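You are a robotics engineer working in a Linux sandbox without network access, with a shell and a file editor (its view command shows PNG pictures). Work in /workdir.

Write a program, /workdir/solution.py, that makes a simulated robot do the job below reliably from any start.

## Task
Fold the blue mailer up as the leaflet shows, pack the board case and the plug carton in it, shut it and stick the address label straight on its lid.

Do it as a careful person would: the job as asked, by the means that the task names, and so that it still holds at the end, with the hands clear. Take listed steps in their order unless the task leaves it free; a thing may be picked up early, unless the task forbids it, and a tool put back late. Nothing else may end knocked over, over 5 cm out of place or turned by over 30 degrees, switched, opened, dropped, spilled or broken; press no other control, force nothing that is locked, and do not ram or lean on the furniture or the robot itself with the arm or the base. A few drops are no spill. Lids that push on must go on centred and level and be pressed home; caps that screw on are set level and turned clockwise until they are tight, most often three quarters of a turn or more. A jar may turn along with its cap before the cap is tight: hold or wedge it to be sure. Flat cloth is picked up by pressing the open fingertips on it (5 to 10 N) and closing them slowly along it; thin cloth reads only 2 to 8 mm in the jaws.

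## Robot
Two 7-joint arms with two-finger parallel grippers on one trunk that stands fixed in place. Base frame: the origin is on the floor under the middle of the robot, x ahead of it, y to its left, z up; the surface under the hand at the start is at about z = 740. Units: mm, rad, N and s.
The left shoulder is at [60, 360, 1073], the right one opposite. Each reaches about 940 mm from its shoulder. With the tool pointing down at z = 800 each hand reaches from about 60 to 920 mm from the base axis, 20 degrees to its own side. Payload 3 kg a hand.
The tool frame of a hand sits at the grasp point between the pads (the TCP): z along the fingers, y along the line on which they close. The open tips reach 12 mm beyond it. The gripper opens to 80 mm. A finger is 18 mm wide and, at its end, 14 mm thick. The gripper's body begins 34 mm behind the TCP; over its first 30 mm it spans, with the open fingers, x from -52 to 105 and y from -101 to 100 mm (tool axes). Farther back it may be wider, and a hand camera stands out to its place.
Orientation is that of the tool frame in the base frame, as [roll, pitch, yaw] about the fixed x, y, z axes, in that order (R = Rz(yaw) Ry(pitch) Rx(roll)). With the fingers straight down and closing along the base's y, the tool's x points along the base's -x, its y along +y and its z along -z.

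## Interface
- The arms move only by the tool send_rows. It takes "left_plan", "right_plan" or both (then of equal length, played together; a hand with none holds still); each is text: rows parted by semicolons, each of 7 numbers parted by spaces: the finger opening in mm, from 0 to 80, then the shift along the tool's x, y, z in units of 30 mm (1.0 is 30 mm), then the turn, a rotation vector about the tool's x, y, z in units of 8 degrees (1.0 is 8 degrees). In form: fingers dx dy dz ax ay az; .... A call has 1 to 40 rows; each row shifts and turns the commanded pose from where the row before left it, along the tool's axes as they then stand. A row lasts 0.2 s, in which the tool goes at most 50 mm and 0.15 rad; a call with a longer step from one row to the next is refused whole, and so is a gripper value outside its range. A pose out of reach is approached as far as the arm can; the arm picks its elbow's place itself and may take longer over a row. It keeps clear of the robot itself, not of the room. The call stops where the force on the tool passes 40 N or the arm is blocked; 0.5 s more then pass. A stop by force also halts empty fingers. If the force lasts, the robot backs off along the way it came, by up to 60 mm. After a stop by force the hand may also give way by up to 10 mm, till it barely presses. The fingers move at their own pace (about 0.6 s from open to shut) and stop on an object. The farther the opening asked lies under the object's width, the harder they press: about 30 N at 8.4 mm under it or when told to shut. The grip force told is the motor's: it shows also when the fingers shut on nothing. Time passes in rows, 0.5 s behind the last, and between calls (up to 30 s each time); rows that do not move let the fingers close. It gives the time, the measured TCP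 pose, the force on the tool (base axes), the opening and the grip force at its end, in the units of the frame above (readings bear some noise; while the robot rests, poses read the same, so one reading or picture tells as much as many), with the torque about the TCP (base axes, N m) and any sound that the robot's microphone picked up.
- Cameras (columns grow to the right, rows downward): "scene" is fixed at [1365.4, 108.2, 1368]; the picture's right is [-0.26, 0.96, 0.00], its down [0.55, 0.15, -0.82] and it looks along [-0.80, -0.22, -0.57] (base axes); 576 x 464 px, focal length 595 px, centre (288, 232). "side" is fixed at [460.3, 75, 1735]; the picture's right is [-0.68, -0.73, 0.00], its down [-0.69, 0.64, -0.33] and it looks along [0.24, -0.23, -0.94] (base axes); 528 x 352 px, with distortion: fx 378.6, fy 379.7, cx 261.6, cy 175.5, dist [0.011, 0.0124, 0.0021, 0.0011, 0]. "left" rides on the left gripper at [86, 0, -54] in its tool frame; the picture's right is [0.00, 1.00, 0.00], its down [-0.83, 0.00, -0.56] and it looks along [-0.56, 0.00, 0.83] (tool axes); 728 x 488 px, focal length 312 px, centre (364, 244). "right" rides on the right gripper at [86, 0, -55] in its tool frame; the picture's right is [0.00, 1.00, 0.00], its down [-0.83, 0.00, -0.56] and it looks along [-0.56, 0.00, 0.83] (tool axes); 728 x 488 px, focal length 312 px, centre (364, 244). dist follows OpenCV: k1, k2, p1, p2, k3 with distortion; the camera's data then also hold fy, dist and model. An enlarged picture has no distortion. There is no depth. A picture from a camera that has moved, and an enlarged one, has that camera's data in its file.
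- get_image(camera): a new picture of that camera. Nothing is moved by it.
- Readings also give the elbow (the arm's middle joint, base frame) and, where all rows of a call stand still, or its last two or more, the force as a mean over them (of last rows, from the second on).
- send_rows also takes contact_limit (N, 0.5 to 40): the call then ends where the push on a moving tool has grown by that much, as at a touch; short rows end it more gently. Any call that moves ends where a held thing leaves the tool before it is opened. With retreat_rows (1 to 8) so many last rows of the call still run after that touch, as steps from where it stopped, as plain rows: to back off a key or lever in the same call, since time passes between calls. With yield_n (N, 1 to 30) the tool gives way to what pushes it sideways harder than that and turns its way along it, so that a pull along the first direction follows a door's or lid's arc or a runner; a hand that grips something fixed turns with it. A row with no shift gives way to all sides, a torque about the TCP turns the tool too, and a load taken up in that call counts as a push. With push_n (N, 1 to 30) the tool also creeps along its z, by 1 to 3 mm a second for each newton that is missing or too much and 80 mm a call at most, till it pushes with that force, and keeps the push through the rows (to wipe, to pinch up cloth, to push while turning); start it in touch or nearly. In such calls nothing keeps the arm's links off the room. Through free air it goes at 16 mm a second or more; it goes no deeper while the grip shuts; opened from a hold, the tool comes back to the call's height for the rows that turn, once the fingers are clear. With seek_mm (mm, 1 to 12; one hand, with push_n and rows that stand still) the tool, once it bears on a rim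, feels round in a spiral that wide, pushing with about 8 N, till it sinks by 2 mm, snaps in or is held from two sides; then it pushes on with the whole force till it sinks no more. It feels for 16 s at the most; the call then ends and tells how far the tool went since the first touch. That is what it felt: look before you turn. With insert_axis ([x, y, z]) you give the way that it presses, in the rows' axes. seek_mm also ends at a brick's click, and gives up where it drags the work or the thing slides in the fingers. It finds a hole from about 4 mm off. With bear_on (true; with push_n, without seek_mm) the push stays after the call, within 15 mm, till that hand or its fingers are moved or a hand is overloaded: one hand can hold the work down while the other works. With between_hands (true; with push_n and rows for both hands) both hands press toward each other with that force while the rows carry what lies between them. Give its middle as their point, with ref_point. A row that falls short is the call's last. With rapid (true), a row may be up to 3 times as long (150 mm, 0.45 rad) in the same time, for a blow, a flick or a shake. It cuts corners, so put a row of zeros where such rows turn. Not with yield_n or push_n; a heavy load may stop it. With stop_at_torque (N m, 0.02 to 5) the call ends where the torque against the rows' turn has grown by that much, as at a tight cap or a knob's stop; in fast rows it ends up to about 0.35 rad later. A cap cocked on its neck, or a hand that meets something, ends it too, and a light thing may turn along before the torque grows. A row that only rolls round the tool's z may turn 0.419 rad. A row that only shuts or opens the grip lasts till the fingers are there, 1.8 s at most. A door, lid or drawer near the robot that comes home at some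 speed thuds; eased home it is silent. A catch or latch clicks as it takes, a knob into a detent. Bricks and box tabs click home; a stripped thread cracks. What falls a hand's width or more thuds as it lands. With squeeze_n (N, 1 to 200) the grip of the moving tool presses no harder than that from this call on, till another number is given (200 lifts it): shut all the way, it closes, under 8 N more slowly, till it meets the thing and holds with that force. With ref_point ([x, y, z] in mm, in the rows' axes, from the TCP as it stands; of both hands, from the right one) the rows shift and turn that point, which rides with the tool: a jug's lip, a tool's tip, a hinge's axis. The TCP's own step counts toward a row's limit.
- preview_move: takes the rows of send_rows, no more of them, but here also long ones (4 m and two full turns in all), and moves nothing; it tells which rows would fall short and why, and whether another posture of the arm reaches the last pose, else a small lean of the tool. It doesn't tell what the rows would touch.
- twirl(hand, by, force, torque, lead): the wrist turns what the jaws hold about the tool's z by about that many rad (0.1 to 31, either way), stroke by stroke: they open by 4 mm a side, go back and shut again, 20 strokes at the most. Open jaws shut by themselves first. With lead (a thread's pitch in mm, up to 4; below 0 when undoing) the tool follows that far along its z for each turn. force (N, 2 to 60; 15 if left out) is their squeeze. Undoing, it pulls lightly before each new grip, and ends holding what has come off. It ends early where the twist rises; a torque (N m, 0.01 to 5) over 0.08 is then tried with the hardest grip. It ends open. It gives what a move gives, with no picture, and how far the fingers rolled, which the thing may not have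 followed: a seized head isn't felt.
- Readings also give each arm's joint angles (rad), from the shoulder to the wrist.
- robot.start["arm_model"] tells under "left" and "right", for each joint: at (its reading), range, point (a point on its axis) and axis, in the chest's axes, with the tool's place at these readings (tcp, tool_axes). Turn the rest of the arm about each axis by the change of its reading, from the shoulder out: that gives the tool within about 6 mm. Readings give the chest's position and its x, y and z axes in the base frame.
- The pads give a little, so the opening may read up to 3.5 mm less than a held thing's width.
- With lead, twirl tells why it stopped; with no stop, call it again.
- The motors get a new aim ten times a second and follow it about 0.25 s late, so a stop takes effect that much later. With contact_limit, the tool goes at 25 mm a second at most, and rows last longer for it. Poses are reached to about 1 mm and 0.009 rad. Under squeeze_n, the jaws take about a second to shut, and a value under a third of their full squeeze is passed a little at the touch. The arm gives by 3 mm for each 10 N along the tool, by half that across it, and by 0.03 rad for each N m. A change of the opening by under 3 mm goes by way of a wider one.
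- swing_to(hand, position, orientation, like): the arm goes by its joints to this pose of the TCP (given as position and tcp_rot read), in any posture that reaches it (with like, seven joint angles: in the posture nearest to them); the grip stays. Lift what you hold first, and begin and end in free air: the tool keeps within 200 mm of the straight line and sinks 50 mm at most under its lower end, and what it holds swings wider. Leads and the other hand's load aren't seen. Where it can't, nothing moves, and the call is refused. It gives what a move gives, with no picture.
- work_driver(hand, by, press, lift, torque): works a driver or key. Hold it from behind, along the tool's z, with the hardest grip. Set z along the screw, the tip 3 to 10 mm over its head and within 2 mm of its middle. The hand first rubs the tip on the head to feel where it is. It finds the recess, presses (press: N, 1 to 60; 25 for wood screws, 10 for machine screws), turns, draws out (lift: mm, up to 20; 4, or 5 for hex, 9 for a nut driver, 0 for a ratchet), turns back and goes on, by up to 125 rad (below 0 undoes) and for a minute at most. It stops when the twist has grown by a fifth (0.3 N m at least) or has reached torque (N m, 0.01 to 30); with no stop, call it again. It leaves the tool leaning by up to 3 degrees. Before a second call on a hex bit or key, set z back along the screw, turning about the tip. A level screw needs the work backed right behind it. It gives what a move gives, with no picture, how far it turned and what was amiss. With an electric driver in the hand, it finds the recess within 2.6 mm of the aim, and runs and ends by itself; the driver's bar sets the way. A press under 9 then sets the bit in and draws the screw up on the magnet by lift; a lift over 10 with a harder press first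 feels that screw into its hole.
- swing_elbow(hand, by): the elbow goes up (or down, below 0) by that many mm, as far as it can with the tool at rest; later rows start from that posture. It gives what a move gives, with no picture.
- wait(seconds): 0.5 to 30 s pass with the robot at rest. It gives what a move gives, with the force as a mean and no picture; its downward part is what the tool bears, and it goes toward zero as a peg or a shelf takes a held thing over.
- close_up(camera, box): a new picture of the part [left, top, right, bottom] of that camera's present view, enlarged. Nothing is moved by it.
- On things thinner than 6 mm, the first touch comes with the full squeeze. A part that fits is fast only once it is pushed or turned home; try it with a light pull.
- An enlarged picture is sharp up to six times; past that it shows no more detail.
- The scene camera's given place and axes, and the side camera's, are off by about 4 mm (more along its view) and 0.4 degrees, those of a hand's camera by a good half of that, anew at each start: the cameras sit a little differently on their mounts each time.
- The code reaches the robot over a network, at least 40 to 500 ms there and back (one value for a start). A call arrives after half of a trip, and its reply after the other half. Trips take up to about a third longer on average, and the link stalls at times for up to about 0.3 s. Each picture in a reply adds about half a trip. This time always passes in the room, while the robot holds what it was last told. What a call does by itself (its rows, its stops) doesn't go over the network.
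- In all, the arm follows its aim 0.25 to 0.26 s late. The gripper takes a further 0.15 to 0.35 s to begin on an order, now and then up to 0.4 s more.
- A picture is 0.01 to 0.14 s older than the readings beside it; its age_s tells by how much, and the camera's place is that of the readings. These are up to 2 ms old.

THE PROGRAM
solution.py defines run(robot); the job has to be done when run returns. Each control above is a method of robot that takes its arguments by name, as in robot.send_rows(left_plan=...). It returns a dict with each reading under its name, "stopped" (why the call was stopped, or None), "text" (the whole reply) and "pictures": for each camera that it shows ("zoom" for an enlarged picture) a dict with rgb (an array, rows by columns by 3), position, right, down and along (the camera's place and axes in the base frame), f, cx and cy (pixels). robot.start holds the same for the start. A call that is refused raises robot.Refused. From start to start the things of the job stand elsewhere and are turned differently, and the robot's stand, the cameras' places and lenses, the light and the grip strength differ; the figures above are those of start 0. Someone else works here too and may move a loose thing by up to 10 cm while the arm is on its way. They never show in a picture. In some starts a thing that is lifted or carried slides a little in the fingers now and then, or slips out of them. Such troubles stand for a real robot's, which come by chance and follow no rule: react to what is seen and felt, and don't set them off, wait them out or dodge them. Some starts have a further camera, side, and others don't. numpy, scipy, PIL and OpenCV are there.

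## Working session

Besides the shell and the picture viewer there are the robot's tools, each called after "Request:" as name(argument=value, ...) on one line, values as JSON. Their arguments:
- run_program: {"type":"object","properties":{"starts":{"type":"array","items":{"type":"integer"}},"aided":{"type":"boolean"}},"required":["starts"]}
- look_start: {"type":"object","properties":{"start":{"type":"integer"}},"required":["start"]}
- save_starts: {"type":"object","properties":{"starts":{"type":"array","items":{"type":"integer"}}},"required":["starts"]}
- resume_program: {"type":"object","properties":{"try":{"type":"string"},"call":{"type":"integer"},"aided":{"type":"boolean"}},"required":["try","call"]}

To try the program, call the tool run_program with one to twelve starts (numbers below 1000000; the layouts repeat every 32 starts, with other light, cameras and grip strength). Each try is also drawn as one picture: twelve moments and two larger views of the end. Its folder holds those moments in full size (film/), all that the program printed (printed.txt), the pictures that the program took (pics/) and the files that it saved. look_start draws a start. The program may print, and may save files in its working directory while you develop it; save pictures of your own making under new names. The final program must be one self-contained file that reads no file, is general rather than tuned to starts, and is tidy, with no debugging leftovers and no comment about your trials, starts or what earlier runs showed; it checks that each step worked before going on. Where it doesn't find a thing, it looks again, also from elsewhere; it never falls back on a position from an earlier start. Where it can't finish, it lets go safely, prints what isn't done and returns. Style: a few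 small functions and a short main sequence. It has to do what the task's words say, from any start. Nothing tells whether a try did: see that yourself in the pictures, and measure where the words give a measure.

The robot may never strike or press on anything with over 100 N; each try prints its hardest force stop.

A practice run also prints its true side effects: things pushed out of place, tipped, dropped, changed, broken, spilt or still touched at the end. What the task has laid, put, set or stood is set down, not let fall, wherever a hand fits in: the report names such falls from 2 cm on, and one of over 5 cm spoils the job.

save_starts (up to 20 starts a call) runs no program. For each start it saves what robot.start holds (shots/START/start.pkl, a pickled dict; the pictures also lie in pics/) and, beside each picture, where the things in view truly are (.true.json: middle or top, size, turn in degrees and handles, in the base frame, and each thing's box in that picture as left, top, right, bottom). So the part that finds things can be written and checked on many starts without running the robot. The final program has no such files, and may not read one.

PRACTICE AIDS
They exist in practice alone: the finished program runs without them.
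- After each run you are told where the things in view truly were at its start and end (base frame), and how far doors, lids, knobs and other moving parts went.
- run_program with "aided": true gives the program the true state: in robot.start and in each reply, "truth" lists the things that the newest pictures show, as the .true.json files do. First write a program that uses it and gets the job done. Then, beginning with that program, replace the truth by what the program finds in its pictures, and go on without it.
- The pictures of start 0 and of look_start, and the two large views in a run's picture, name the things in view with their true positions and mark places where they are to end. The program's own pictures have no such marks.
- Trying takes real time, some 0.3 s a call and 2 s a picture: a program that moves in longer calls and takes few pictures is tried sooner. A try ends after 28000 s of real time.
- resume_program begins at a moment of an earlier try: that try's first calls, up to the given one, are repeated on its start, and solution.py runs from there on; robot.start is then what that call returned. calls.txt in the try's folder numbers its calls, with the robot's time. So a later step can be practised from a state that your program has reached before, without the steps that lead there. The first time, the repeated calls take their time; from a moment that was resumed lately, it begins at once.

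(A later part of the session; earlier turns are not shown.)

```bash
cd /workdir && cat dev/core.py
```

```text
import re

import cv2
import numpy as np
from scipy.optimize import least_squares
from scipy.spatial.transform import Rotation

HANDS = ('left', 'right')
SHOULDER = {'left': np.array([60., 360, 1073]), 'right': np.array([60., -360, 1073])}
TABLE = 740.0
TIP = 12.0          # the fingertips reach this far beyond the TCP
FINGER = 14.0       # thickness of a finger
ROWS = 24           # rows sent in one call
UP = np.array([0., 0, 1])
GIVE = np.array([.2, .2, .3])      # mm that an arm gives for each newton


class Trouble(Exception):
    """A step did not work."""


def vec(*a):
    return np.array(a, float)


def sin(a):
    return np.sin(np.radians(a))


def cos(a):
    return np.cos(np.radians(a))


def rot(axis, a):
    return Rotation.from_euler(axis, a, degrees=True).as_matrix()


def tool(heading, lean=0, side=0):
    """Fingers down, camera toward heading; the top leans toward the camera and to its right."""
    return rot('z', heading) @ rot('y', lean) @ rot('x', side) @ np.diag([1., -1, -1])


def split(hand, p, R):
    """Heading (in the wrist's range, so that it can be interpolated) and tilt of a tool pose."""
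    axis = np.cross([0, 0, 1], -R[:, 2])
    tilt = axis / (np.linalg.norm(axis) + 1e-12) * np.arctan2(np.linalg.norm(axis), -R[2, 2])
    x = Rotation.from_rotvec(-tilt).apply(R[:, 0])
    back = SHOULDER[hand] - (p - 220 * R[:, 2])
    low = np.degrees(np.arctan2(back[1], back[0])) % 360 - (225 if hand == 'left' else 135)
    return (np.degrees(np.arctan2(x[1], x[0])) - low) % 360 + low, tilt


class Frame:
    """A frame on the table. With side -1 its x is mirrored, so that one routine serves both ends of the box."""

    def __init__(self, origin, yaw, side=1):
        self.o, self.yaw, self.side = vec(*origin), yaw, side
        self.R = rot('z', yaw) * vec(side, 1, 1)

    def mirrored(self, side):
        return Frame(self.o, self.yaw, side)

    def tool_out(self, R):
        return self.R @ R * vec(1, self.side, 1)

    def tool_into(self, R):
        return self.R.T @ R * vec(1, self.side, 1)

    def out(self, p):
        return self.o + np.asarray(p, float) @ self.R.T

    def into(self, p):
        return (np.asarray(p, float) - self.o) @ self.R


class Arms:
    """Both arms. A pose is (point midway between the fingertips, orientation, opening) in self.frame."""

    def __init__(self, robot):
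        self.robot = robot
        self.frame = Frame((0, 0, 0), 0)
        self.now = robot.start if 'left_position' in robot.start else robot.wait(seconds=0.5)
        self.aim = {h: (*self.measured(h), self.now[h + '_grip_width']) for h in HANDS}

    def measured(self, hand):
        R = Rotation.from_euler('xyz', self.now[hand + '_tcp_rot']).as_matrix()
        return vec(*self.now[hand + '_position']) + TIP * R[:, 2], R

    def tip(self, hand):
        return self.frame.into(self.measured(hand)[0])

    def goal(self, hand):
        return self.frame.into(self.aim[hand][0])

    def facing(self, hand):
        return self.frame.tool_into(self.aim[hand][1])

    def force(self, hand):
        return vec(*self.now[hand + '_wrist_force']) @ self.frame.R

    def width(self, hand):
        return self.now[hand + '_grip_width']

    def absolute(self, hand, way):
        """The way's poses in the base frame; what a pose leaves out stays as it was."""
        poses = [self.aim[hand]]
        for p, R, g in ((*w, None, None, None)[:3] for w in way):
            p0, R0, g0 = poses[-1]
            poses.append((p0 if p is None else self.frame.out(p), R0 if R is None else self.frame.tool_out(R),
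                          g0 if g is None else g))
        return poses[1:]

    def steps(self, hand, way, step, turn):
        out = []
        for (p0, R0, _), (p, R, g) in zip([self.aim[hand]] + way, way):
            (h0, t0), (h1, t1) = split(hand, p0, R0), split(hand, p, R)
            swing = abs(h1 - h0) + np.degrees(np.linalg.norm(t1 - t0))
            n = int(max(np.linalg.norm(p - p0) / step, swing / turn)) + 1
            for k in np.arange(1, n + 1) / n:
                Q = Rotation.from_rotvec(t0 + k * (t1 - t0)).as_matrix() @ tool(h0 + k * (h1 - h0))
                out.append((p0 + k * (p - p0), Q, g))
        return out

    def plan(self, hand, poses):
        rows = []
        for (p0, R0, _), (p, R, g) in zip([self.aim[hand]] + poses, poses):
            shift = R0.T @ (p - TIP * R[:, 2] - p0 + TIP * R0[:, 2]) / 30
            turn = Rotation.from_matrix(R0.T @ R).as_rotvec(degrees=True) / 8
            rows.append(' '.join(f'{x:.5f}' for x in (np.clip(g, 0, 80), *shift, *turn)))
        return ';'.join(rows)

    def play(self, ways, step, turn, retries, options):
        poses = {h: self.steps(h, way, step, turn) for h, way in ways.items()}
        n = max(map(len, poses.values()))
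        poses = {h: (p + p[-1:] * n)[:n] for h, p in poses.items()}
        for i in range(0, n, ROWS):
            idle = {h: [self.aim[h]] * 3 for h in HANDS if h not in ways}
            rows = {h + '_plan': self.plan(h, p[i:i + ROWS]) for h, p in poses.items()}
            self.now = self.robot.send_rows(**rows, **options)
            self.aim.update({h: p[i:i + ROWS][-1] for h, p in poses.items()})
            stopped = self.now['stopped']
            short = [h for h in HANDS if stopped or h + ' hand out of reach' in self.now['text']]
            for h in short:
                self.aim[h] = (*self.measured(h), self.aim[h][2])
            row = i + ROWS
            if stopped:
                for h, way in idle.items():
                    if np.linalg.norm(way[0][0] - self.aim[h][0]) > 1.5:
                        self.play({h: way}, 4, turn, retries - 1, {})
                if 'contact_limit' in options and 'limit at 40' not in stopped:
                    return True
                retries -= .3 if 'left the tool' in stopped else 1
                if retries < 0:
                    raise Trouble('an arm is held up: ' + stopped)
                row, step = i + int((re.findall(r'row (\d+)', stopped) or [1])[0]) - 1, min(step, 10)
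            for h in ways:
                self.raise_elbow(h)
            if short and row < n:
                return self.play({h: p[row:] + p[-1:] for h, p in poses.items()}, step, turn, retries, options)
        return False

    def raise_elbow(self, hand):
        """Turning the tool makes the elbow wander sideways; a free hand's elbow is brought back up."""
        p, R = self.aim[hand][:2]
        across = np.cross(p - 222 * R[:, 2] - SHOULDER[hand], UP)
        aside = (self.now[hand + '_elbow'] - SHOULDER[hand]) @ across / np.linalg.norm(across)
        if abs(aside) > 70 and np.linalg.norm(self.force(hand)) < 5:
            self.now = self.robot.swing_elbow(hand=hand, by=200)

    def move(self, ways, step=40, turn=8, retries=2, **options):
        """Takes each hand through its list of poses; tells whether a touch ended the move.
        A stop by force slackens both arms, so the idle hand takes up its hold again before the move goes on."""
        return self.play({h: self.absolute(h, way) for h, way in ways.items()}, step, turn, retries, options)

    def go(self, hand, *way, **options):
        return self.move({hand: way}, **options)

    def bear(self, hand, force, axes=(1, 1, 1), tries=4, tolerance=2.0):
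        """Shifts the hand's aim until it feels that force along the given axes."""
        for _ in range(tries):
            excess = (self.force(hand) - force) * axes
            if np.linalg.norm(excess) < tolerance:
                return True
            self.go(hand, (self.goal(hand) + excess * GIVE,), (), ())
        return False
```

```bash
cd /workdir && cat dev/job.py
```

```text
HINGE_X, HINGE_Y, HINGE_Z = 93.3, 56.3, 1.5
LID = 60.3
STILL = ((),) * 3
OUTWARD = {'left': 1, 'right': -1}


def stand(arms, hand):
    """Lowers the fingertips until they just touch the table, or to its level where they are past its edge."""
    x, y, _ = arms.goal(hand)
    for z in (.5, -.3, -1.1, -1.9):
        arms.go(hand, ((x, y, z),), *STILL, step=3)
        if arms.force(hand)[2] > 1.6:
            return arms.go(hand, ((x, y, z + (arms.force(hand)[2] - .5) * GIVE[2]),))
    arms.go(hand, ((x, y, z + .8 - arms.tip(hand)[2]),))


def press(arms, hand, height, force):
    arms.go(hand, ((*arms.goal(hand)[:2], height - 1 - force * GIVE[2]),), *STILL, step=4)
    arms.bear(hand, force * UP, axes=(.6, .6, 1), tolerance=3)


def nudge(arms, hand, out, push):
    """Creeps inward until an edge pushes back, apart from the drag of the table under the fingertips."""
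    for _ in range(10):
        f = arms.force(hand)
        missing = push + np.clip(f[2], 0, 4) - f @ out
        if missing < 1:
            return True
        arms.go(hand, (arms.goal(hand) - .5 * missing * out + max(0, f[2] - 1.5) * GIVE * UP,), (), ())
    return False


def lift_edge(arms, hand, out, radius, push, angle, lean=0.0):
    """Raises a flat panel by rubbing its edge upward. The hand stands on the table 5 mm outside the edge.
    The first stroke only leaves the edge standing clear of the table; the second takes it higher up the finger."""
    foot, R = arms.goal(hand), arms.facing(hand)

    def arc(rest, a, slack=0.0):
        tip = Rotation.from_rotvec(np.cross(UP, out) * lean * max(0, a - 15), degrees=True).as_matrix()
        turn = radius * ((cos(a) - cos(rest)) * out + (sin(a) - sin(rest)) * UP)
        return corner + turn + FINGER * tip @ out + slack * out, tip @ R
    for rest, top in ((0, 29), (4, angle)):
        arms.go(hand, (foot - 6 * out,), *STILL, step=3)
        nudge(arms, hand, out, push)
        corner = arms.goal(hand) - FINGER * out
        arms.go(hand, *[arc(rest, a) for a in np.linspace(rest, top, int(top / 4))], step=12)
        if not rest:
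            arms.go(hand, *[arc(0, 29 - 3 * k, k) for k in range(1, 8)], (foot + 3 * UP + 3 * out, R), (foot,), step=12)


def crease_back(arms, holder, worker):
    arms.move({worker: [((55, 134, 60), tool(180, 0, 2), 0), ((55, 134, 8),), *STILL],
               holder: [((-20, -74, 60), tool(-90, 22), 60), ((-20, -74, 12),), *STILL]})
    stand(arms, worker)
    press(arms, holder, 5.5, 14)
    lift_edge(arms, worker, vec(0, 1, 0), 170.8, 5, 84, lean=.4)
    arms.go(worker, ((55, 60, 150),), ((55, 140, 120),), ((55, 150, 60), tool(180, 0, 35)))


def raise_front(arms, holder, worker):
    def finger(y, z):
        return vec(54, y, z) + FINGER * vec(0, cos(35), -sin(35)), tool(180, 0, 35)

    def behind(a):
        r = np.interp(a, (45, 110, 150), (52, 45, 43))
        return finger(HINGE_Y + r * cos(a), HINGE_Z + r * sin(a))
    arms.move({holder: [((-20, -80, 30),), ((10, -80, 100), tool(-90, 14), 76), ((10, 8, 100),), ((10, 8, 56),)],
               worker: [finger(130, 52), finger(92, 50)]}, step=20)
    arms.move({holder: [((10, 10, 26),), ((10, 12, 10),), *STILL], worker: [finger(92, 42), behind(44)]}, step=4)
    press(arms, holder, 4.5, 18)
    arms.go(worker, *[behind(a) for a in range(50, 96, 5)], (), behind(70), behind(44), step=6)
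    arms.go(holder, ((10, 12, 12),), ((10, -32, 12), tool(-90, 8)), *STILL, step=10)
    press(arms, holder, 4, 20)
    arms.go(worker, *[behind(a) for a in range(50, 156, 5)], *STILL, step=6)
    arms.robot.wait(seconds=20)
    arms.go(worker, *[behind(a) for a in range(140, 59, -10)], ((54, 125, 90),))
    arms.go(holder, ((10, -28, 30), tool(-90)), ((10, -28, 200),), ((0, -200, 260),))


def pinch_front(arms, hand, x, lean, z):
    R = tool(180, lean)
    arms.go(hand, ((x - 66 * sin(lean), 60, z + 66), R, 40), ((x, 59, z),), *STILL)
    arms.go(hand, ((x, HINGE_Y, z), R, 0), *STILL)


def let_go(arms, hand):
    """Opens the fingers and draws them back along the tool."""
    arms.go(hand, (None, None, 36), *STILL)
    arms.go(hand, (arms.goal(hand) - 70 * arms.facing(hand)[:, 2],))


def raise_back(arms, holder, worker):
    """The holder presses on a side panel while the worker swings the lid, and with it the back wall, forward."""
    def behind(a):
        R = tool(-90, np.interp(a, (40, 90, 125, 160), (0, 42, 42, 22)))
        r = np.interp(a, (40, 90, 125, 150), (219, 194, 74, 66))
        touch = vec(-20, -HINGE_Y - r * cos(a), HINGE_Z + r * sin(a))
        return touch + 10 * R[:, 0] + np.interp(a, (40, 90), (26, 0)) * R[:, 2], R
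    arms.move({holder: [((-196, 40, 150), tool(190, -3, 19), 0), ((-196, 18, 16),), *STILL],
               worker: [((-20, -262, 200), tool(-90), 0), ((-20, -266, 76),)]})
    press(arms, holder, 8, 18)
    arms.go(worker, *[behind(a) for a in np.linspace(28, 90, 12)], step=20)
    arms.go(worker, *[behind(a) for a in np.linspace(92, 125, 8)], step=20)
    arms.go(worker, *[behind(a) for a in range(128, 150, 3)], *STILL)
    for a in (152, 155, 158, 161, 164):
        arms.go(worker, behind(a), *STILL)
        if arms.force(worker)[2] > 25:
            break
    arms.robot.wait(seconds=25)
    arms.go(worker, *[behind(a) for a in np.linspace(150, 110, 6)], ((-20, -140, 150),), ((-20, -200, 270), tool(-90)), step=25)
    arms.go(holder, ((-196, 24, 60),), ((-170, 70, 120), tool(180)))


def slide(arms, hand, *targets):
    """Slides the box, held by a wall, through the target frames."""
    p, R = arms.goal(hand), arms.facing(hand)
    for target in targets:
        start, end = arms.frame, target.mirrored(arms.frame.side)
        frames = [Frame(start.o + k * (end.o - start.o), start.yaw + k * (end.yaw - start.yaw), end.side)
                  for k in np.linspace(0, 1, 10)]
        arms.frame = end
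        arms.go(hand, *[(end.into(f.out(p)), end.tool_into(f.tool_out(R))) for f in frames], *STILL, step=15, turn=5)


def fold_ears(arms, hand):
    back = [((125, -34, 30), tool(-5, 31, -7), 78), ((125, -17, 33), tool(5, 35, 0), 78), ((116, -9, 35), tool(25, 31, 5), 68),
            ((102, -2, 35), tool(41, 26, 14), 59), ((83, 2, 32), tool(57, 22, 21), 52),
            ((60, -2, 31), tool(73, 23, 23), 48), ((44, -11, 31), tool(84, 24, 24), 48),
            ((31, -25, 30), tool(94, 25, 25), 48)]
    arms.go(hand, ((190, -100, 150), tool(0, 33, -12), 0), ((170, -114, 50),), ((118, -114, 40),), *STILL, step=25)
    arms.go(hand, (None, None, 80), *STILL, ((118, -102, 40),), *STILL, step=5)
    arms.go(hand, ((170, -110, 46),), ((185, -70, 90),), ((170, -36, 50), *back[0][1:]), ((155, -36, 34),), *STILL, step=20)
    arms.go(hand, back[0], *STILL, step=10)
    for b in back[1:]:
        arms.go(hand, b, (), (), step=8, turn=5)
    arms.robot.wait(seconds=4)
    arms.go(hand, *back[-2:3:-1], ((105, 0, 45),), ((135, 10, 110),), ((165, 85, 90), tool(90, 20), 80), step=15)

    def front(a):
        return vec(90 + 47 + 36 * cos(a), HINGE_Y - 36 * sin(a), 30),
    arms.go(hand, front(-60), *STILL)
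    arms.go(hand, *[front(a) for a in range(-40, 121, 10)], *STILL, step=5)
    arms.robot.wait(seconds=4)
    arms.go(hand, *[front(a) for a in range(110, 20, -15)], ((175, 30, 90),))


def raise_side(arms, holder, worker):
    """The holder tips the box, so that the worker gets a finger under the side panel's edge and swings it up."""
    def corner(x, z, side, lean=0, g=0):
        R = tool(90, lean, side)
        return vec(x, 6, z) + (FINGER + g / 2) * R[:, 1], R, g
    p, R = arms.goal(holder), arms.facing(holder)
    pivot, tip = vec(-110, 0, 0), rot('y', -9)
    arms.move({holder: [(pivot + tip @ (arms.tip(holder) - pivot), tip @ R)]}, turn=3)
    arms.move({worker: [corner(222, 110, 22), corner(220, 28, 22), *STILL]})
    arms.go(worker, corner(204, 28, 22), *STILL, step=5)
    arms.move({holder: [(p, R)], worker: [corner(195, 28, 22)]}, step=3, turn=3)
    arms.go(worker, corner(184, 46, 24), corner(171, 60, 26), corner(158, 70, 26), *STILL, step=6)
    arms.go(worker, corner(136, 80, 26), corner(115, 85, 25), corner(93, 88, 22), *STILL, step=6)
    arms.go(worker, corner(72, 95, 18, 10, 35), corner(52, 88, 15, 15, 70), *STILL, step=5)
    arms.go(worker, corner(42, 76, 14, 20, 70), corner(38, 66, 12, 23, 70), *STILL, step=5)


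def straddle(arms, hand):
    arms.go(hand, ((88, 6, 47), tool(90, 23, 8)), *STILL, step=4)
    for x, z, side, g in ((77, 47, 4, 46), (80, 39, 0, 37), (83, 34, 0, 28)):
        arms.go(hand, ((x, 6, z), tool(90, 23, side), g), *STILL, step=4)


def lock_side(arms, hand):
    """Pinches the double wall together, rocking it so that the tabs pass over the floor, and presses them home."""
    for x, side, g in ((84, -6, 24), (86, -6, 17), (87, 0, 14), (88, 6, 11), (89, 12, 6), (90, 0, 6)):
        arms.go(hand, ((x, 6, 33), tool(90, 23, side), g), *STILL, step=4, turn=3)
    arms.go(hand, (None, None, 40), *STILL, ((90, 34, 100),), (None, None, 0), *STILL, ((86, 6, 72),), *STILL)
    for z in range(66, 50, -2):
        arms.go(hand, ((86, 6, z),), *STILL)
        if arms.force(hand)[2] > 15:
            break
    arms.go(hand, ((86, 20, 110),))


def turn_round(arms, hand, *targets):
    arms.go(hand, ((89, 40, 110), tool(90, 16), 36), ((89, 20, 42),), *STILL)
    arms.go(hand, (None, None, 0), *STILL)
    slide(arms, hand, *targets)
    let_go(arms, hand)


def radius(hand, p):
    return np.linalg.norm((p - SHOULDER[hand])[:2])


def draw_nearer(arms, hand, spot, toward):
    """Presses on an item and drags it, until the hand can take it from straight above."""
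    def pose(p, z):
        lean = np.interp(radius(hand, p), (770, 800, 840, 880), (8, 12, 25, 38))
        heading = np.degrees(np.arctan2(*(p - SHOULDER[hand])[1::-1]))
        return vec(p[0] - 6 * cos(heading), p[1] - 6 * sin(heading), z), tool(heading, -lean, -10), 0
    line = np.linspace(spot, toward, 60)
    end = next((p for p in line if radius(hand, p) < 755), toward)
    arms.go(hand, (pose(line[12], 110)[0], *pose(spot, 0)[1:]), pose(spot, 32), *STILL)
    arms.go(hand, pose(spot, 21), *STILL, step=4)
    for p in np.linspace(spot, end, 2 + int(np.linalg.norm(end - spot) / 45)):
        arms.go(hand, pose(p, arms.goal(hand)[2]), *STILL, step=10)
        arms.bear(hand, 6 * UP, axes=UP, tolerance=1.5)
    arms.go(hand, pose(end, 110))


def take(arms, hand, spot, heading):
    R = tool(heading, 4)
    p = spot + 7 * vec(cos(heading), sin(heading), 0)
    arms.go(hand, (p + 30 * UP, R, 80), *STILL)
    arms.go(hand, (p + 7 * UP,), *STILL, step=8)
    arms.go(hand, (None, None, 0), *STILL)
    arms.go(hand, (p + 105 * UP,), *STILL, step=20)


def put_in(arms, hand, x, width):
    side = OUTWARD[hand]
    arms.go(hand, ((side * 255, -170, 105), tool(90, 4)), ((side * 255, 10, 105),), ((x, 10, 105),), ((x, 6, 80),), *STILL, step=30)
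    arms.go(hand, ((x, 6, 24),), *STILL, step=10)
    for z in range(20, 8, -2):
        arms.go(hand, ((x, 6, z),), *STILL)
        if arms.force(hand)[2] > 3:
            break
    arms.go(hand, (None, None, width + 9), *STILL)
    arms.go(hand, ((x, 12, 110),), ((side * 255, 10, 130),))


def fold_wing(arms, hand):
    """With the hand level, the front finger swings the wing round, and the jaws then pinch it flat on the lid."""
    def front_finger(a, g):
        r, corner = (np.interp(a, (0, 90), (38, 44)), FINGER) if a <= 90 else (30, 0)
        return vec(85 + r * cos(a) + 1.5 * sin(a), -54 + r * sin(a) - 1.5 * cos(a) - corner - g / 2, 118), tool(0, 70), g
    arms.go(hand, ((215, -60, 150), tool(0, 35), 36), ((175, -110, 145), tool(0, 50)), ((150, -108, 128), tool(0, 70)), front_finger(-20, 36), *STILL)
    arms.go(hand, *[front_finger(a, 36) for a in range(-10, 91, 10)], *STILL, step=6)
    for a, g in ((105, 35), (120, 31), (135, 26), (150, 20), (165, 13)):
        arms.go(hand, front_finger(a, g), *STILL, step=5)
    arms.go(hand, ((55, -52, 118), None, 0), *STILL)
    arms.robot.wait(seconds=10)
    arms.go(hand, front_finger(130, 34), *STILL, front_finger(100, 40), ((130, -45, 125),), ((165, -40, 135), tool(0, 60)), ((215, -20, 150), tool(0, 30)), step=15)


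def on_flap(lid, flap, r, finger):
    """Pose in which the corner of the front (1) or rear (-1) finger touches the tuck flap r from its crease."""
    a, R = lid + flap, tool(180, 12, 12)
    touch = vec(0, -55.3 + 109 * sin(lid) + r * sin(a) - 1.5 * cos(a), 61.2 + 109 * cos(lid) + r * cos(a) + 1.5 * sin(a))
    return touch - finger * FINGER * R[:, 1], R, 0


def swing_lid(arms, holder, worker):
    arms.move({holder: [((150, 0, 120), tool(0, 36), 50), ((96, 0, 72),), *STILL],
               worker: [((-150, -60, 260), tool(180, 12, 12), 0), ((0, -90, 250),), on_flap(-8, 0, 36, 1), *STILL]})
    press(arms, holder, 60, 12)
    arms.go(worker, *[on_flap(a, 0, 36, 1) for a in range(0, 85, 6)], *STILL, step=10)


def tuck_flap(arms, holder, worker):
    arms.go(holder, ((125, -10, 100),), ((130, -75, 130), tool(-45, 28)), ((0, -68, 110), tool(-90, 26)), ((0, -58, 74),), *STILL)
    press(arms, holder, 61, 12)
    arms.go(worker, on_flap(84, 0, 38, -1), *STILL, step=8)
    R = arms.facing(worker)
    for y, z in ((90, 58), (86, 48), (80, 43), (75, 42), (72, 42), (69, 42), (67, 42)):
        arms.go(worker, (vec(0, y, z) + FINGER * R[:, 1],), *STILL, step=5)
        if arms.force(worker)[1] > 13:
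            break
    for lid, flap in ((78, 76), (72, 85), (64, 93), (54, 100), (51, 111), (58, 111), (64, 111), (68, 109)):
        arms.go(worker, on_flap(lid, flap, 39, -1), *STILL, step=5)
    arms.go(worker, ((0, 85, 70),), *STILL, step=5)
    arms.go(holder, ((0, -65, 110),), ((130, -60, 130), tool(-45, 28)), ((230, -40, 150),))


def press_lid(arms, hand):
    arms.go(hand, ((0, 80, 125),), ((0, 30, 125), tool(180, 12)), *STILL, step=10)
    for z in (90, 75, 66, 62, 59, 57, 55):
        arms.go(hand, ((0, 34, z),), *STILL, step=5)
        if arms.force(hand)[2] > 8:
            break
    arms.go(hand, ((0, 34, 130),), ((-200, -40, 150),))


def peel_label(arms, hand):
    """Pinches the label's overhanging end and lifts it off the feeder."""
    arms.go(hand, ((0, 70, 190), tool(180, 0, 50), 26), ((0, 62, 96),), ((0, 56, 80),), *STILL)
    arms.go(hand, ((0, 42, 77),), ((0, 30, 77),), *STILL, step=8)
    arms.go(hand, ((0, 30, 79), None, 14), *STILL, ((0, 30, 82), None, 0), *STILL)
    arms.go(hand, ((0, 27, 100),), ((0, 22, 120),), ((0, 16, 140),), ((0, 16, 165),), step=6)


def lay_label(arms, holder, worker, x):
    """Lays the label down from its far end on; the worker holds it while the holder's finger slips out from under it."""
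    def held(a):
        return (x, -43 + 71 * cos(a), LID + 71 * sin(a)), tool(180, 0, 50)
    arms.go(holder, (vec(0, 0, 40) + held(45)[0], held(45)[1]), *STILL)
    arms.go(holder, held(45), *STILL, step=5)
    arms.go(holder, *[held(a) for a in (38, 31, 24, 17, 11)], *STILL, step=3)
    arms.go(worker, ((x + 150, -90, 130), tool(-90, 26), 0), ((x, -50, 110),), ((x, -25, LID + 12),), *STILL)
    press(arms, worker, LID + 2, 8)
    p, R = arms.goal(holder), arms.facing(holder)
    arms.go(holder, (p - 6 * R[:, 1], R, 12), *STILL)
    arms.go(holder, (p - 6 * R[:, 1] + vec(0, 45, 0),), *STILL, step=4)
    arms.go(holder, ((x, 100, 130),), ((x - 190, 40, 130), tool(180)))


def rub_label(arms, hand, x):
    for y in (-32, -16, 0, 16, 32):
        for dx in (0, -20, 20):
            arms.go(hand, (arms.goal(hand) + 10 * UP,), ((x + dx, y, LID + 10), tool(-90, 6)), ((x + dx, y, LID + 2),), (), ((x + dx, y, LID - 2.5),), *STILL)
    arms.go(hand, ((x, 20, 130),), ((220, 0, 160), tool(0, 20)))
```

```bash
cd /workdir && cat dev/e6.py dev/dbg.py
```

```text
FLOOR=Frame((0,0,740),0)
NLOOK=[0]
def look(a,tag,cams=('scene','side','left','right')):
    pics={}
    for c in cams:
        try: pics[c]=a.robot.get_image(camera=c)['pictures'][c]
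        except a.robot.Refused: pass
    NLOOK[0]+=1
    for p in pics.values(): p['rgb']=cv2.imencode('.jpg',p['rgb'],[1,97,cv2.IMWRITE_JPEG_SAMPLING_FACTOR,cv2.IMWRITE_JPEG_SAMPLING_FACTOR_444])[1]
    pickle.dump((pics,dict(TRUE),{k:v for k,v in a.now.items() if k.startswith(HANDS)}),open(f'look{NLOOK[0]:02d}_{tag}.pkl','wb'))
    log('LOOK',tag,a.robot.truth(True))
def see_box(a,tag):
    look(a,tag); f=true_frame(); a.frame=Frame(f.o,a.frame.yaw+(f.yaw-a.frame.yaw+180)%360-180,a.frame.side)
def thing(n):
    t=TRUE[n]; return Frame((*t['centre'][:2],740),t['yaw']%360-180)
def at(T,x,y,yaw): return Frame(T.out((x,y,0)),T.yaw+yaw)
import cv2
def need(ok,what):
    if not ok: raise Trouble(what)
def job(a):
    look(a,'start')
    a.move({'left':[((0,60,200),tool(180,20))],'right':[((0,-200,200),tool(180,20))]}); a.move({h:STILL for h in HANDS}); see_box(a,'cal1')
    a.move({'left':[((60,40,170),tool(100,20))],'right':[((40,-190,170),tool(270,20))]}); a.move({h:STILL for h in HANDS}); see_box(a,'cal2')
    L=thing('address label'); lf=TRUE.get('leaflet',dict(centre=(645,-433,0),yaw=180)); F=Frame((*lf['centre'][:2],740),lf['yaw']%360-180)
    T=Frame(F.out((F.into(L.o)[0],553,0)),F.yaw); log('table',T.o,T.yaw)
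    crease_back(a,'right','left'); raise_front(a,'right','left'); see_box(a,'F'); need(ang('F')>75,'F')
    raise_back(a,'left','right'); see_box(a,'B'); need(ang('B')>70,'B')
    pinch_front(a,'left',-68,18,34); need(1.5<a.width('left')<6,'pinch')
    slide(a,'left',at(T,155,-115,a.frame.yaw-T.yaw-25),at(T,160,-115,-90),at(T,235,-112,-90))
    let_go(a,'left')
    for side,holder,worker,x,lean,z in((1,'left','right',-60,28,35),(-1,'right','left',-52,34,40)):
        a.frame=a.frame.mirrored(side); see_box(a,'H')
        pinch_front(a,holder,x,lean,z); need(1.5<a.width(holder)<6,'pinch'); a.bear(holder,8*UP); see_box(a,'held')
        fold_ears(a,worker); see_box(a,'ears')
        raise_side(a,holder,worker); straddle(a,worker); lock_side(a,worker)
        a.go(worker,((170,50,150),tool(60,20))); let_go(a,holder); a.go(holder,((-170,70,150),tool(150,20)))
        see_box(a,'locked'); n='l' if side>0 else 'r'; need(ang('I'+n)>80 and ang('T'+n)>80 and ang('O'+n)>85,'lock')
    a.frame=a.frame.mirrored(1)
    a.go('left',((-260,0,200),tool(180)))
    park=60+420-T.o[0]
    turn_round(a,'right',at(T,200,-115,-270),at(T,park,-115,-270))
    a.go('right',((60,30,115),tool(90,5)),((-255,10,115),),((-255,-170,115),))
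    a.go('left',((255,-100,130),tool(90)))
    see_box(a,'tray'); tray=a.frame
    for n,x,w in(('board case',-29,54),('plug carton',37,40)):
        it=thing(n); hand='left' if radius('left',it.o)+20<radius('right',it.o) else 'right'
        a.go(hand,((OUTWARD[hand]*255,-170,115),))
        a.frame=FLOOR
        if radius(hand,it.o)>775:
            draw_nearer(a,hand,it.o,T.out((300,-70 if hand=='left' else -330,0))); look(a,'dragged'); it=thing(n)
        back=np.degrees(np.arctan2(*(SHOULDER[hand]-it.o)[1::-1])); hd=back+(it.yaw-back+90)%180-90
        a.go(hand,(FLOOR.into(it.o)+vec(7*cos(hd),7*sin(hd),105),tool(hd,4),80),*STILL); look(a,'above'); it=thing(n); hd=hd+(it.yaw-hd+90)%180-90
        take(a,hand,FLOOR.into(it.o),hd); look(a,'taken',(hand,)); need(abs(a.width(hand)-w)<4,'take')
        a.frame=tray; put_in(a,hand,x,w); see_box(a,'packed'); tray=a.frame
    for side,holder,worker in((1,'right','left'),(-1,'left','right')):
        a.frame=a.frame.mirrored(side)
        a.go(holder,((-200,50,135),tool(180,10)),((-40,70,135),)); see_box(a,'wing')
        pinch_front(a,holder,-25,10,38); need(1.5<a.width(holder)<6,'pinch')
        if side>0: slide(a,holder,at(T,140,-115,-270))
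        a.bear(holder,8*UP); see_box(a,'wingheld')
        fold_wing(a,worker); let_go(a,holder); a.go(holder,((-60,60,135),),((-215,30,150),))
    a.go('left',((-200,40,260),))
    see_box(a,'wings')
    swing_lid(a,'right','left'); tuck_flap(a,'right','left'); press_lid(a,'left'); see_box(a,'shut'); need(ang('L')>88,'lid')
    box=a.frame.mirrored(1); a.frame=L=thing('address label')
    a.go('right',((40,20,170),tool(180,30)),*STILL); look(a,'label'); a.frame=thing('address label')
    peel_label(a,'right'); look(a,'peeled')
    a.frame=box; lay_label(a,'right','left',-19); look(a,'laid'); snap(a,size=100,at=(0,0,60))
    rub_label(a,'left',-19); see_box(a,'end'); snap(a,size=100,at=(0,0,60))
def run(robot):
    t0=time.time(); a=begin(robot)
    try: job(a); print('done',int(time.time()-t0))
    except Trouble as e: print('TROUBLE',e,int(time.time()-t0)); log('TROUBLE',e); snap(a)

# ---------------------------------------------------------------- development only
import sys, time, pickle, json
np.set_printoptions(precision=1,suppress=True,linewidth=200)
LOG=open('log.txt','w')
def log(*a): print(*a,file=LOG,flush=True)
SHORT={'front wall':'F','back wall':'B','lid':'L','tuck flap':'T','left lid wing':'wl','right lid wing':'wr','left back ear':'ebl','right back ear':'ebr','left front ear':'efl','right front ear':'efr','left outer wall':'Ol','right outer wall':'Or','left wall top':'Tl','right wall top':'Tr','left inner wall':'Il','right inner wall':'Ir'}
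TRUE={}; QLOG=[]
RANGE=np.array([[-2.86,2.86],[-1.73,1.73],[-2.86,2.86],[0.105,3.04],[-2.86,2.86],[-0.576,3.124],[-3.648,2.077]])
class Spy:
    def __init__(s,robot):
        s.robot=robot; s.start=robot.start; s.Refused=robot.Refused; s.n=0; s.arms=None; s.last={}; s.eat(robot.start)
    def eat(s,r):
        for t in r.get('truth') or []: TRUE[SHORT.get(t['name'].replace('blue mailer ',''),t['name'])]=t
    def truth(s,full=False):
        o=[]
        for n,t in sorted(TRUE.items()):
            if n in SHORT.values():
                v=f"{t['now']:.0f}".replace('-0','0')
                if (full and v!='0') or abs(float(v)-float(s.last.get(n,0)))>1: o.append(f'{n}={v}'); s.last[n]=v
            elif n in('blue mailer','board case','plug carton','address label'):
                v=f"{[int(x) for x in t['centre']]}/{(t['yaw']+360)%360-180:.0f}/{t['tilt']}".replace(' ','')
                if v!=s.last.get(n): o.append(n.split()[1][0].upper()+v); s.last[n]=v
        return ' '.join(o)
    def __getattr__(s,name):
        def call(**k):
            f=sys._getframe(1); tags=[]
            while f and f.f_code.co_name!='run' and len(tags)<9:
                if f.f_code.co_name not in('move','play','go','<lambda>','<listcomp>','<dictcomp>'): tags.append(f.f_code.co_name)
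                f=f.f_back
            r=getattr(s.robot,name)(**k); s.n+=1; s.eat(r); a=s.arms
            t=f"#{s.n} {'<'.join(tags[:2])} "
            if name=='send_rows' and a:
                a.now=r; t+=f"t{r['time']:.0f} "
                for h in HANDS:
                    if h+'_plan' in k: t+=f"{h[0].upper()}{a.tip(h)} g{a.width(h):.0f} f{a.force(h)} "
                    elif np.linalg.norm(a.force(h))>2.5: t+=f"f{h[0]}{np.round(a.force(h)).astype(int)} "
                for h in HANDS:
                    q=np.array(r[h+'_joint angles']); m=np.minimum(q-RANGE[:,0],RANGE[:,1]-q)
                    if h+'_plan' in k and (m.min()<.25 or abs(q[2])>.6 or q[1]<.1 or QLOG): t+=f"q{np.round(q,1)} "
                extra=[l for l in r['text'].split('\n') if not l.startswith(('time','left_','right_','chest','left joints','right joints')) and l!=r['stopped']]
                t=' '.join(t.split()).replace('[ ','[')+' '+s.truth()+' '+(r['stopped'] or '')+' '+' | '.join(extra)[:200]
            elif name=='swing_elbow': h=k['hand']; t+=f"elbow {h} t{r['time']:.0f} {np.round(a.now[h+'_joint angles'],1)} -> {np.round(r[h+'_joint angles'],1)} {r['stopped'] or ''}"
            else: t+=name+' '+str(k.get('camera',''))+' '+s.truth()
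            log(t); return r
        return call
def begin(robot):
    spy=Spy(robot); a=Arms(spy); spy.arms=a
    if 'blue mailer' not in TRUE: spy.get_image(camera='scene')
    if 'blue mailer' in TRUE: a.frame=true_frame()
    return a
def true_frame():
    t=TRUE['blue mailer']; return Frame((*t['centre'][:2],740),(t['yaw']+360)%360-180)
def ang(k): return TRUE[k]['now']
def snap(a,cam='scene',size=200,at=(0,0,40)):
    """enlarged picture around a point of the box frame"""
    if cam in HANDS: return a.robot.get_image(camera=cam)
    c=CAMS.get(cam) or a.robot.get_image(camera=cam)['pictures'][cam]; CAMS[cam]=c
    d=a.frame.out(at)-c['position']; z=d@c['along']; u=c['cx']+c['f']*(d@c['right'])/z; v=c['cy']+c['f']*(d@c['down'])/z; w=size*c['f']/z
    H,W=c['rgb'].shape[:2]
    return a.robot.close_up(camera=cam,box=[int(max(0,u-w)),int(max(0,v-.8*w)),int(min(W,u+w)),int(min(H,v+.8*w))])
CAMS={}
def sync(a):
    a.robot.get_image(camera='side'); a.robot.get_image(camera='scene'); a.frame=true_frame().mirrored(a.frame.side); log(a.robot.truth(True))

def peek(a,hand,p,size=25):
    """zoom of a hand camera on a box-frame point"""
    c=a.robot.get_image(camera=hand)['pictures'][hand]
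    d=a.frame.out(p)-c['position']; z=d@c['along']; u=c['cx']+c['f']*(d@c['right'])/z; v=c['cy']+c['f']*(d@c['down'])/z; w=size*c['f']/z
    return a.robot.close_up(camera=hand,box=[int(max(0,u-w)),int(max(0,v-.67*w)),int(min(728,u+w)),int(min(488,v+.67*w))])
```

```bash
cd /workdir && cat dev/eyes.py dev/vt.py dev/looks.py
```

```text
# ---------------------------------------------------------------- the mailer's shape
# Box frame: origin under the middle of the floor, y toward the front wall. Outlines are those of the flat blank.

def mirror(half):
    return half + [(-x, y) for x, y in half[::-1]]


PANELS = {      # name: the panel it hangs on, a point of its crease, the crease's direction, outline
    'floor': (None, (0, 0), (1, 0), mirror([(93.3, -56.3), (93.3, 56.3)])),
    'front': ('floor', (0, 56.3), (1, 0), mirror([(90, 56.3), (90, 114.5), (11, 114.5), (8, 107), (2, 104)])),
    'back': ('floor', (0, -56.3), (-1, 0), mirror([(90, -116), (90, -56.3)])),
    'lid': ('back', (0, -116), (-1, 0), mirror([(82, -225), (82, -116)])),
    'flap': ('lid', (0, -225), (-1, 0), mirror([(56, -275), (66, -272), (73, -264), (76.5, -252), (76.5, -225)]))}
for s in (1, -1):
    for name, parent, x, outline in (
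            ('front ear', 'front', 90, [(90, 59), (141, 59), (141, 97), (116, 110), (90, 112)]),
            ('back ear', 'back', 90, [(90, -112), (116, -110), (141, -97), (141, -59), (90, -59)]),
            ('wing', 'lid', 82, [(82, -216), (131, -198), (131, -163), (123, -141), (105, -124), (82, -117)]),
            ('side', 'floor', 93.3, [(93.3, -57), (152.4, -57), (152.4, 57), (93.3, 57)]),
            ('rim', ('side', s), 152.4, [(152.4, -57), (158.5, -57), (158.5, 57), (152.4, 57)]),
            ('lining', ('rim', s), 158.5, [(158.5, -53), (214, -50), (214, 50), (158.5, 53)])):
        PANELS[name, s] = (parent, (s * x, 0), (0, -s), [(s * x, y) for x, y in outline[::s]])
CARD = 3.0
CAMERA_DOUBT = {'scene': vec(5, 5, 9, .4, .4, .4), 'left': vec(3, 3, 3, .3, .3, .3), 'right': vec(3, 3, 3, .3, .3, .3)}


def trace(outline):
    """Points along a counterclockwise outline, each with its direction."""
    points, tangents = [], []
    for a, b in zip(outline, np.roll(outline, -1, 0)):
        n = int(np.linalg.norm(b - a) / 5) + 1
        points += [(*(a + (b - a) * (k + .5) / n), CARD / 2) for k in range(n)]
        tangents += [(*(b - a) / np.linalg.norm(b - a), 0)] * n
    return np.array(points), np.array(tangents)


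TRACES = {name: trace(np.array(panel[3], float)) for name, panel in PANELS.items()}
CUTS = np.cumsum([len(points) for points, _ in TRACES.values()])[:-1]


def outlines(shape):
    """Points on all panels' outlines, with tangents and face normals, for the given place and crease angles."""
    placed, parts = {None: (rot('z', shape['yaw']), vec(shape['x'], shape['y'], TABLE))}, []
    for name, (parent, point, axis, _) in PANELS.items():
        turn, point = cv2.Rodrigues(np.radians(shape.get(name, 0)) * vec(*axis, 0))[0], vec(*point, CARD / 2)
        R, t = placed[parent]
        R, t = placed[name] = R @ turn, t + R @ (point - turn @ point)
        points, tangents = TRACES[name]
        parts.append((points @ R.T + t, tangents @ R.T, np.tile(R[:, 2], (len(points), 1))))
    return [np.vstack(column) for column in zip(*parts)]


# ---------------------------------------------------------------- pictures

class View:
    """A picture with its camera; fix corrects the camera's place (mm) and axes (degrees)."""

    def __init__(self, camera, picture, fix=np.zeros(6)):
        self.camera, self.picture = camera, picture
        self.rgb = picture['rgb'].astype(np.float32)
        self.correct(fix)
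        r, g, b = cv2.split(cv2.GaussianBlur(self.rgb, (0, 0), .8))
        self.tint = b - r
        self.blue = ((b > 1.45 * r + 8) & (b > 1.05 * g + 4)).astype(np.float32)
        self.small = self.blue[2::5, 2::5] > 0

    def correct(self, fix):
        axes = np.array([self.picture[k] for k in ('right', 'down', 'along')], float)
        self.origin = self.picture['position'] + fix[:3] @ axes
        self.axes = cv2.Rodrigues(np.radians(fix[3:]))[0] @ axes

    def project(self, points):
        q = (points - self.origin) @ self.axes.T
        return self.picture['f'] * q[..., :2] / np.maximum(q[..., 2:], 2) + (self.picture['cx'] - .5, self.picture['cy'] - .5)

    def shows(self, uv):
        return ((uv >= 0) & (uv <= np.array(self.blue.shape[::-1]) - 1)).all(-1)

    def faces(self, points, normals):
        """The outlines moved to the card's faces that are turned to the camera."""
        return points + CARD / 2 * normals * np.sign(((self.origin - points) * normals).sum(1, keepdims=True))

    def silhouette(self, points, scale=1):
        mask = np.zeros(self.blue[scale // 2::scale, scale // 2::scale].shape, np.uint8)
        uv = np.clip((self.project(points) - scale // 2) / scale, -9000, 9000)
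        for polygon in np.split(np.int32(16 * uv), CUTS):
            cv2.fillPoly(mask, [polygon], 1, shift=4)
        return mask

    def edges(self, shape, reach):
        """Looks across the expected silhouette, up to reach mm, for the place where blue ends.
        Gives the points tried, and for those found their numbers, image points, normals and tolerances."""
        points, tangents, normals = outlines(shape)
        points = self.faces(points, normals)
        uv = self.project(points)
        along = self.project(points + tangents) - uv
        out = along[:, ::-1] * (1, -1) / (np.linalg.norm(along, axis=1, keepdims=True) + 1e-9)
        out *= np.sign((out * (self.project(points + np.cross(tangents, normals)) - uv)).sum(1, keepdims=True))
        depth = (points - self.origin) @ self.axes[2]
        scale = self.picture['f'] / np.maximum(depth, 30)
        mask = self.silhouette(points).astype(np.float32)
        i = np.flatnonzero((depth > 30) & self.shows(uv - 5 * out) & self.shows(uv + 5 * out) & (pick(mask, uv - 3 * out) > .5)
                           & (pick(mask, uv + 2 * out) + pick(mask, uv + (2 + scale[:, None] * 1.5) * out) < .5))
        if not len(i):
            return 0, i, uv[i], out[i], scale[i]
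        offsets = np.linspace(-1, 1, 41) * (reach * scale[i, None] + 2)

        def across(image, shift):
            return pick(image, uv[i, None] + (offsets + shift)[..., None] * out[i, None])
        drop = (across(self.tint, -.7) - across(self.tint, .7)) * (across(self.blue, -3) > .6) * (across(self.blue, 2.5) < .4)
        best = np.argmax(drop * np.hanning(61)[10:51], 1)
        rows, near = np.arange(len(i)), np.abs(offsets - offsets[np.arange(len(i)), best, None]) < 1.5
        shift = (offsets * drop * near).sum(1) / ((drop * near).sum(1) + 1e-9)
        found = drop[rows, best] > 3
        return len(i), i[found], (uv[i] + shift[:, None] * out[i])[found], out[i][found], np.hypot(.4, .4 * scale[i])[found]


def pick(image, uv):
    grid = np.float32(uv).reshape(len(uv), -1, 2)
    return cv2.remap(image, grid, None, cv2.INTER_LINEAR).reshape(uv.shape[:-1] + image.shape[2:])


def mismatch(views, shape):
    """How badly the shape's silhouette covers the blue. Blue that is missing counts less: an arm may hide it."""
    points, cost = outlines(shape)[0], 0
    for view in views:
        drawn = view.silhouette(points, 5) > 0
        cost += ((view.small & ~drawn).sum() + .4 * (drawn & ~view.small).sum()) / max(view.small.sum(), 400)
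    return cost


def rough_fit(views, shape, doubt):
    """Shifts place and angles, in ever smaller steps, while the silhouette gets better."""
    def cost(s):
        return mismatch(views, s) + .004 * sum(abs(s[k] - shape[k]) / doubt[k] for k in doubt)
    best, lowest = shape, cost(shape)
    for step in (4, 2, 1, .5, .25):
        for _ in range(8):
            before = lowest
            for key in doubt:
                for sign in (1, -1):
                    trial = {**best, key: best[key] + sign * step * doubt[key]}
                    if (c := cost(trial)) < lowest:
                        best, lowest = trial, c
            if lowest == before:
                break
    return best


def fine_fit(views, shape, doubt, fixes=None, reaches=(8, 4, 2)):
    """Fits the shape, and with fixes also the cameras, to the blue's edges. Gives it and the share of edges that agree."""
    keys, cameras = list(doubt), list(fixes or ())
    spread = np.concatenate([[doubt[k] for k in keys]] + [CAMERA_DOUBT[c] for c in cameras])

    def unpack(z):
        z = z * spread
        for camera, fix in zip(cameras, z[len(keys):].reshape(-1, 6)):
            fixes[camera] = fix
            for view in views:
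                if view.camera == camera:
                    view.correct(fix)
        return {**shape, **{k: shape[k] + dz for k, dz in zip(keys, z)}}

    def errors(z):
        points, _, normals = outlines(unpack(z))
        return np.concatenate([((view.project(view.faces(points[i], normals[i])) - uv) * out).sum(1) / tolerance
                               for view, (_, i, uv, out, tolerance) in zip(views, found)])
    z = np.zeros(len(spread))
    for reach in reaches:
        found = [view.edges(unpack(z), reach) for view in views]
        z = least_squares(lambda z: np.r_[errors(z), 3 * z], z, loss='cauchy', f_scale=reach / 2, max_nfev=8).x
    return unpack(z), (np.abs(errors(z)) < 2.5).sum() / max(sum(f[0] for f in found), 150)
from looks import *
import time
for f in('core','eyes'): exec(open(f'/workdir/dev/{f}.py').read())
np.set_printoptions(precision=1,suppress=True,linewidth=200)
NAMES={'F':'front','B':'back','L':'lid','T':'flap'}
for n,s in(('l',1),('r',-1)): NAMES.update({'ef'+n:('front ear',s),'eb'+n:('back ear',s),'w'+n:('wing',s),'O'+n:('side',s),'T'+n:('rim',s),'I'+n:('lining',s)})
def true_shape(T):
    t=T['blue mailer']; return dict(x=t['centre'][0],y=t['centre'][1],yaw=t['yaw']%360-180,**{}) | {v:(T[k]['now'] if k in T else 0) for k,v in NAMES.items()}
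def look(run,tag): return [get(f) for f in sorted(glob.glob(f'/workdir/runs/{run}/look*{tag}*.pkl'))]
CAMS=('scene','left','right')
def draw(v,shape,reach=2):
    im=v.rgb.astype('u1').copy(); n,i,uv,out,tol=v.edges(shape,reach); P,_,N=outlines(shape)
    for p in v.project(v.faces(P,N)):
        if abs(p).max()<2000: cv2.circle(im,tuple(np.int32(p*4)),3,(255,0,0),-1,shift=2)
    for p in uv: cv2.circle(im,tuple(np.int32(p*4)),4,(0,255,0),-1,shift=2)
    return im
def calibrate(run):
    L=look(run,'cal')+look(run,'start'); views=[View(c,p[c]) for p,_,_ in L for c in CAMS]; fixes={c:np.zeros(6) for c in CAMS}
    t=time.time(); sh,q=fine_fit(views,true_shape(L[0][1]),dict(x=50,y=50,yaw=10),fixes,(14,8,4,2,2))
    print(run,[round(sh[k],2) for k in('x','y','yaw')],[true_shape(L[0][1])[k] for k in('x','y','yaw')],'q',round(q,2),{c:np.round(f,2).tolist() for c,f in fixes.items()},round(time.time()-t,1))
    return views,sh,fixes
if __name__=='__main__':
    acc=[]
    for run in('052_start0','052_start2','052_start7','052_start12'):
        views,sh,fixes=calibrate(run); P,Tn,N=outlines(sh)
        for v in views:
            if v.camera=='scene': continue
            n,i,uv,out,tol=v.edges(sh,4); F=v.faces(P,N); e=((uv-v.project(F[i]))*out).sum(1); o=np.cross(Tn,N)[i]; k=((v.project(F[i]+o)-v.project(F[i]))*out).sum(1)
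            acc+=[(a,b) for a,b,c in zip(i,e/k,k) if c>.6]
    acc=np.array(acc); P0,T0,N0=outlines(dict(x=0,y=0,yaw=0))
    last=None;row=[]
    for j in range(len(P0)+1):
        if j==len(P0) or last is None or (T0[j]!=T0[last]).any():
            if any(np.isfinite(row)): print(list(PANELS)[np.searchsorted(CUTS,last,'right')],P0[last,:2],P0[j-1,:2],np.array(row)[::max(1,len(row)//7)])
            last=j;row=[]
        m=acc[acc[:,0]==j,1]; row.append(np.median(m) if len(m)>2 else np.nan)
import sys; sys.path.insert(0,'/workdir/dev')
import pickle,glob,cv2,numpy as np
def get(path):
    pics,T,now=pickle.load(open(path,'rb'))
    for p in pics.values(): p['rgb']=cv2.imdecode(p['rgb'],1)
    return pics,T,now
def sheet(ims,cols,w,out='/workdir/dev/a.png'):
    h=int(w*.72); W=np.zeros((h*((len(ims)+cols-1)//cols),w*cols,3),'u1')
    for k,i in enumerate(ims):
        s=min(w/i.shape[1],h/i.shape[0]); i=cv2.resize(i,None,fx=s,fy=s,interpolation=cv2.INTER_AREA if s<1 else cv2.INTER_CUBIC)[:h,:w]
        W[h*(k//cols):h*(k//cols)+i.shape[0],w*(k%cols):w*(k%cols)+i.shape[1]]=i
    cv2.imwrite(out,W[...,::-1])
if __name__=='__main__':
    ims=[]
    for f in sys.argv[2:]:
        pics,T,now=get(glob.glob(f'/workdir/runs/{sys.argv[1]}/look{f}_*')[0]); ims+=[pics[c]['rgb'] for c in('scene','left','right')]
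    sheet(ims,3,600)
```

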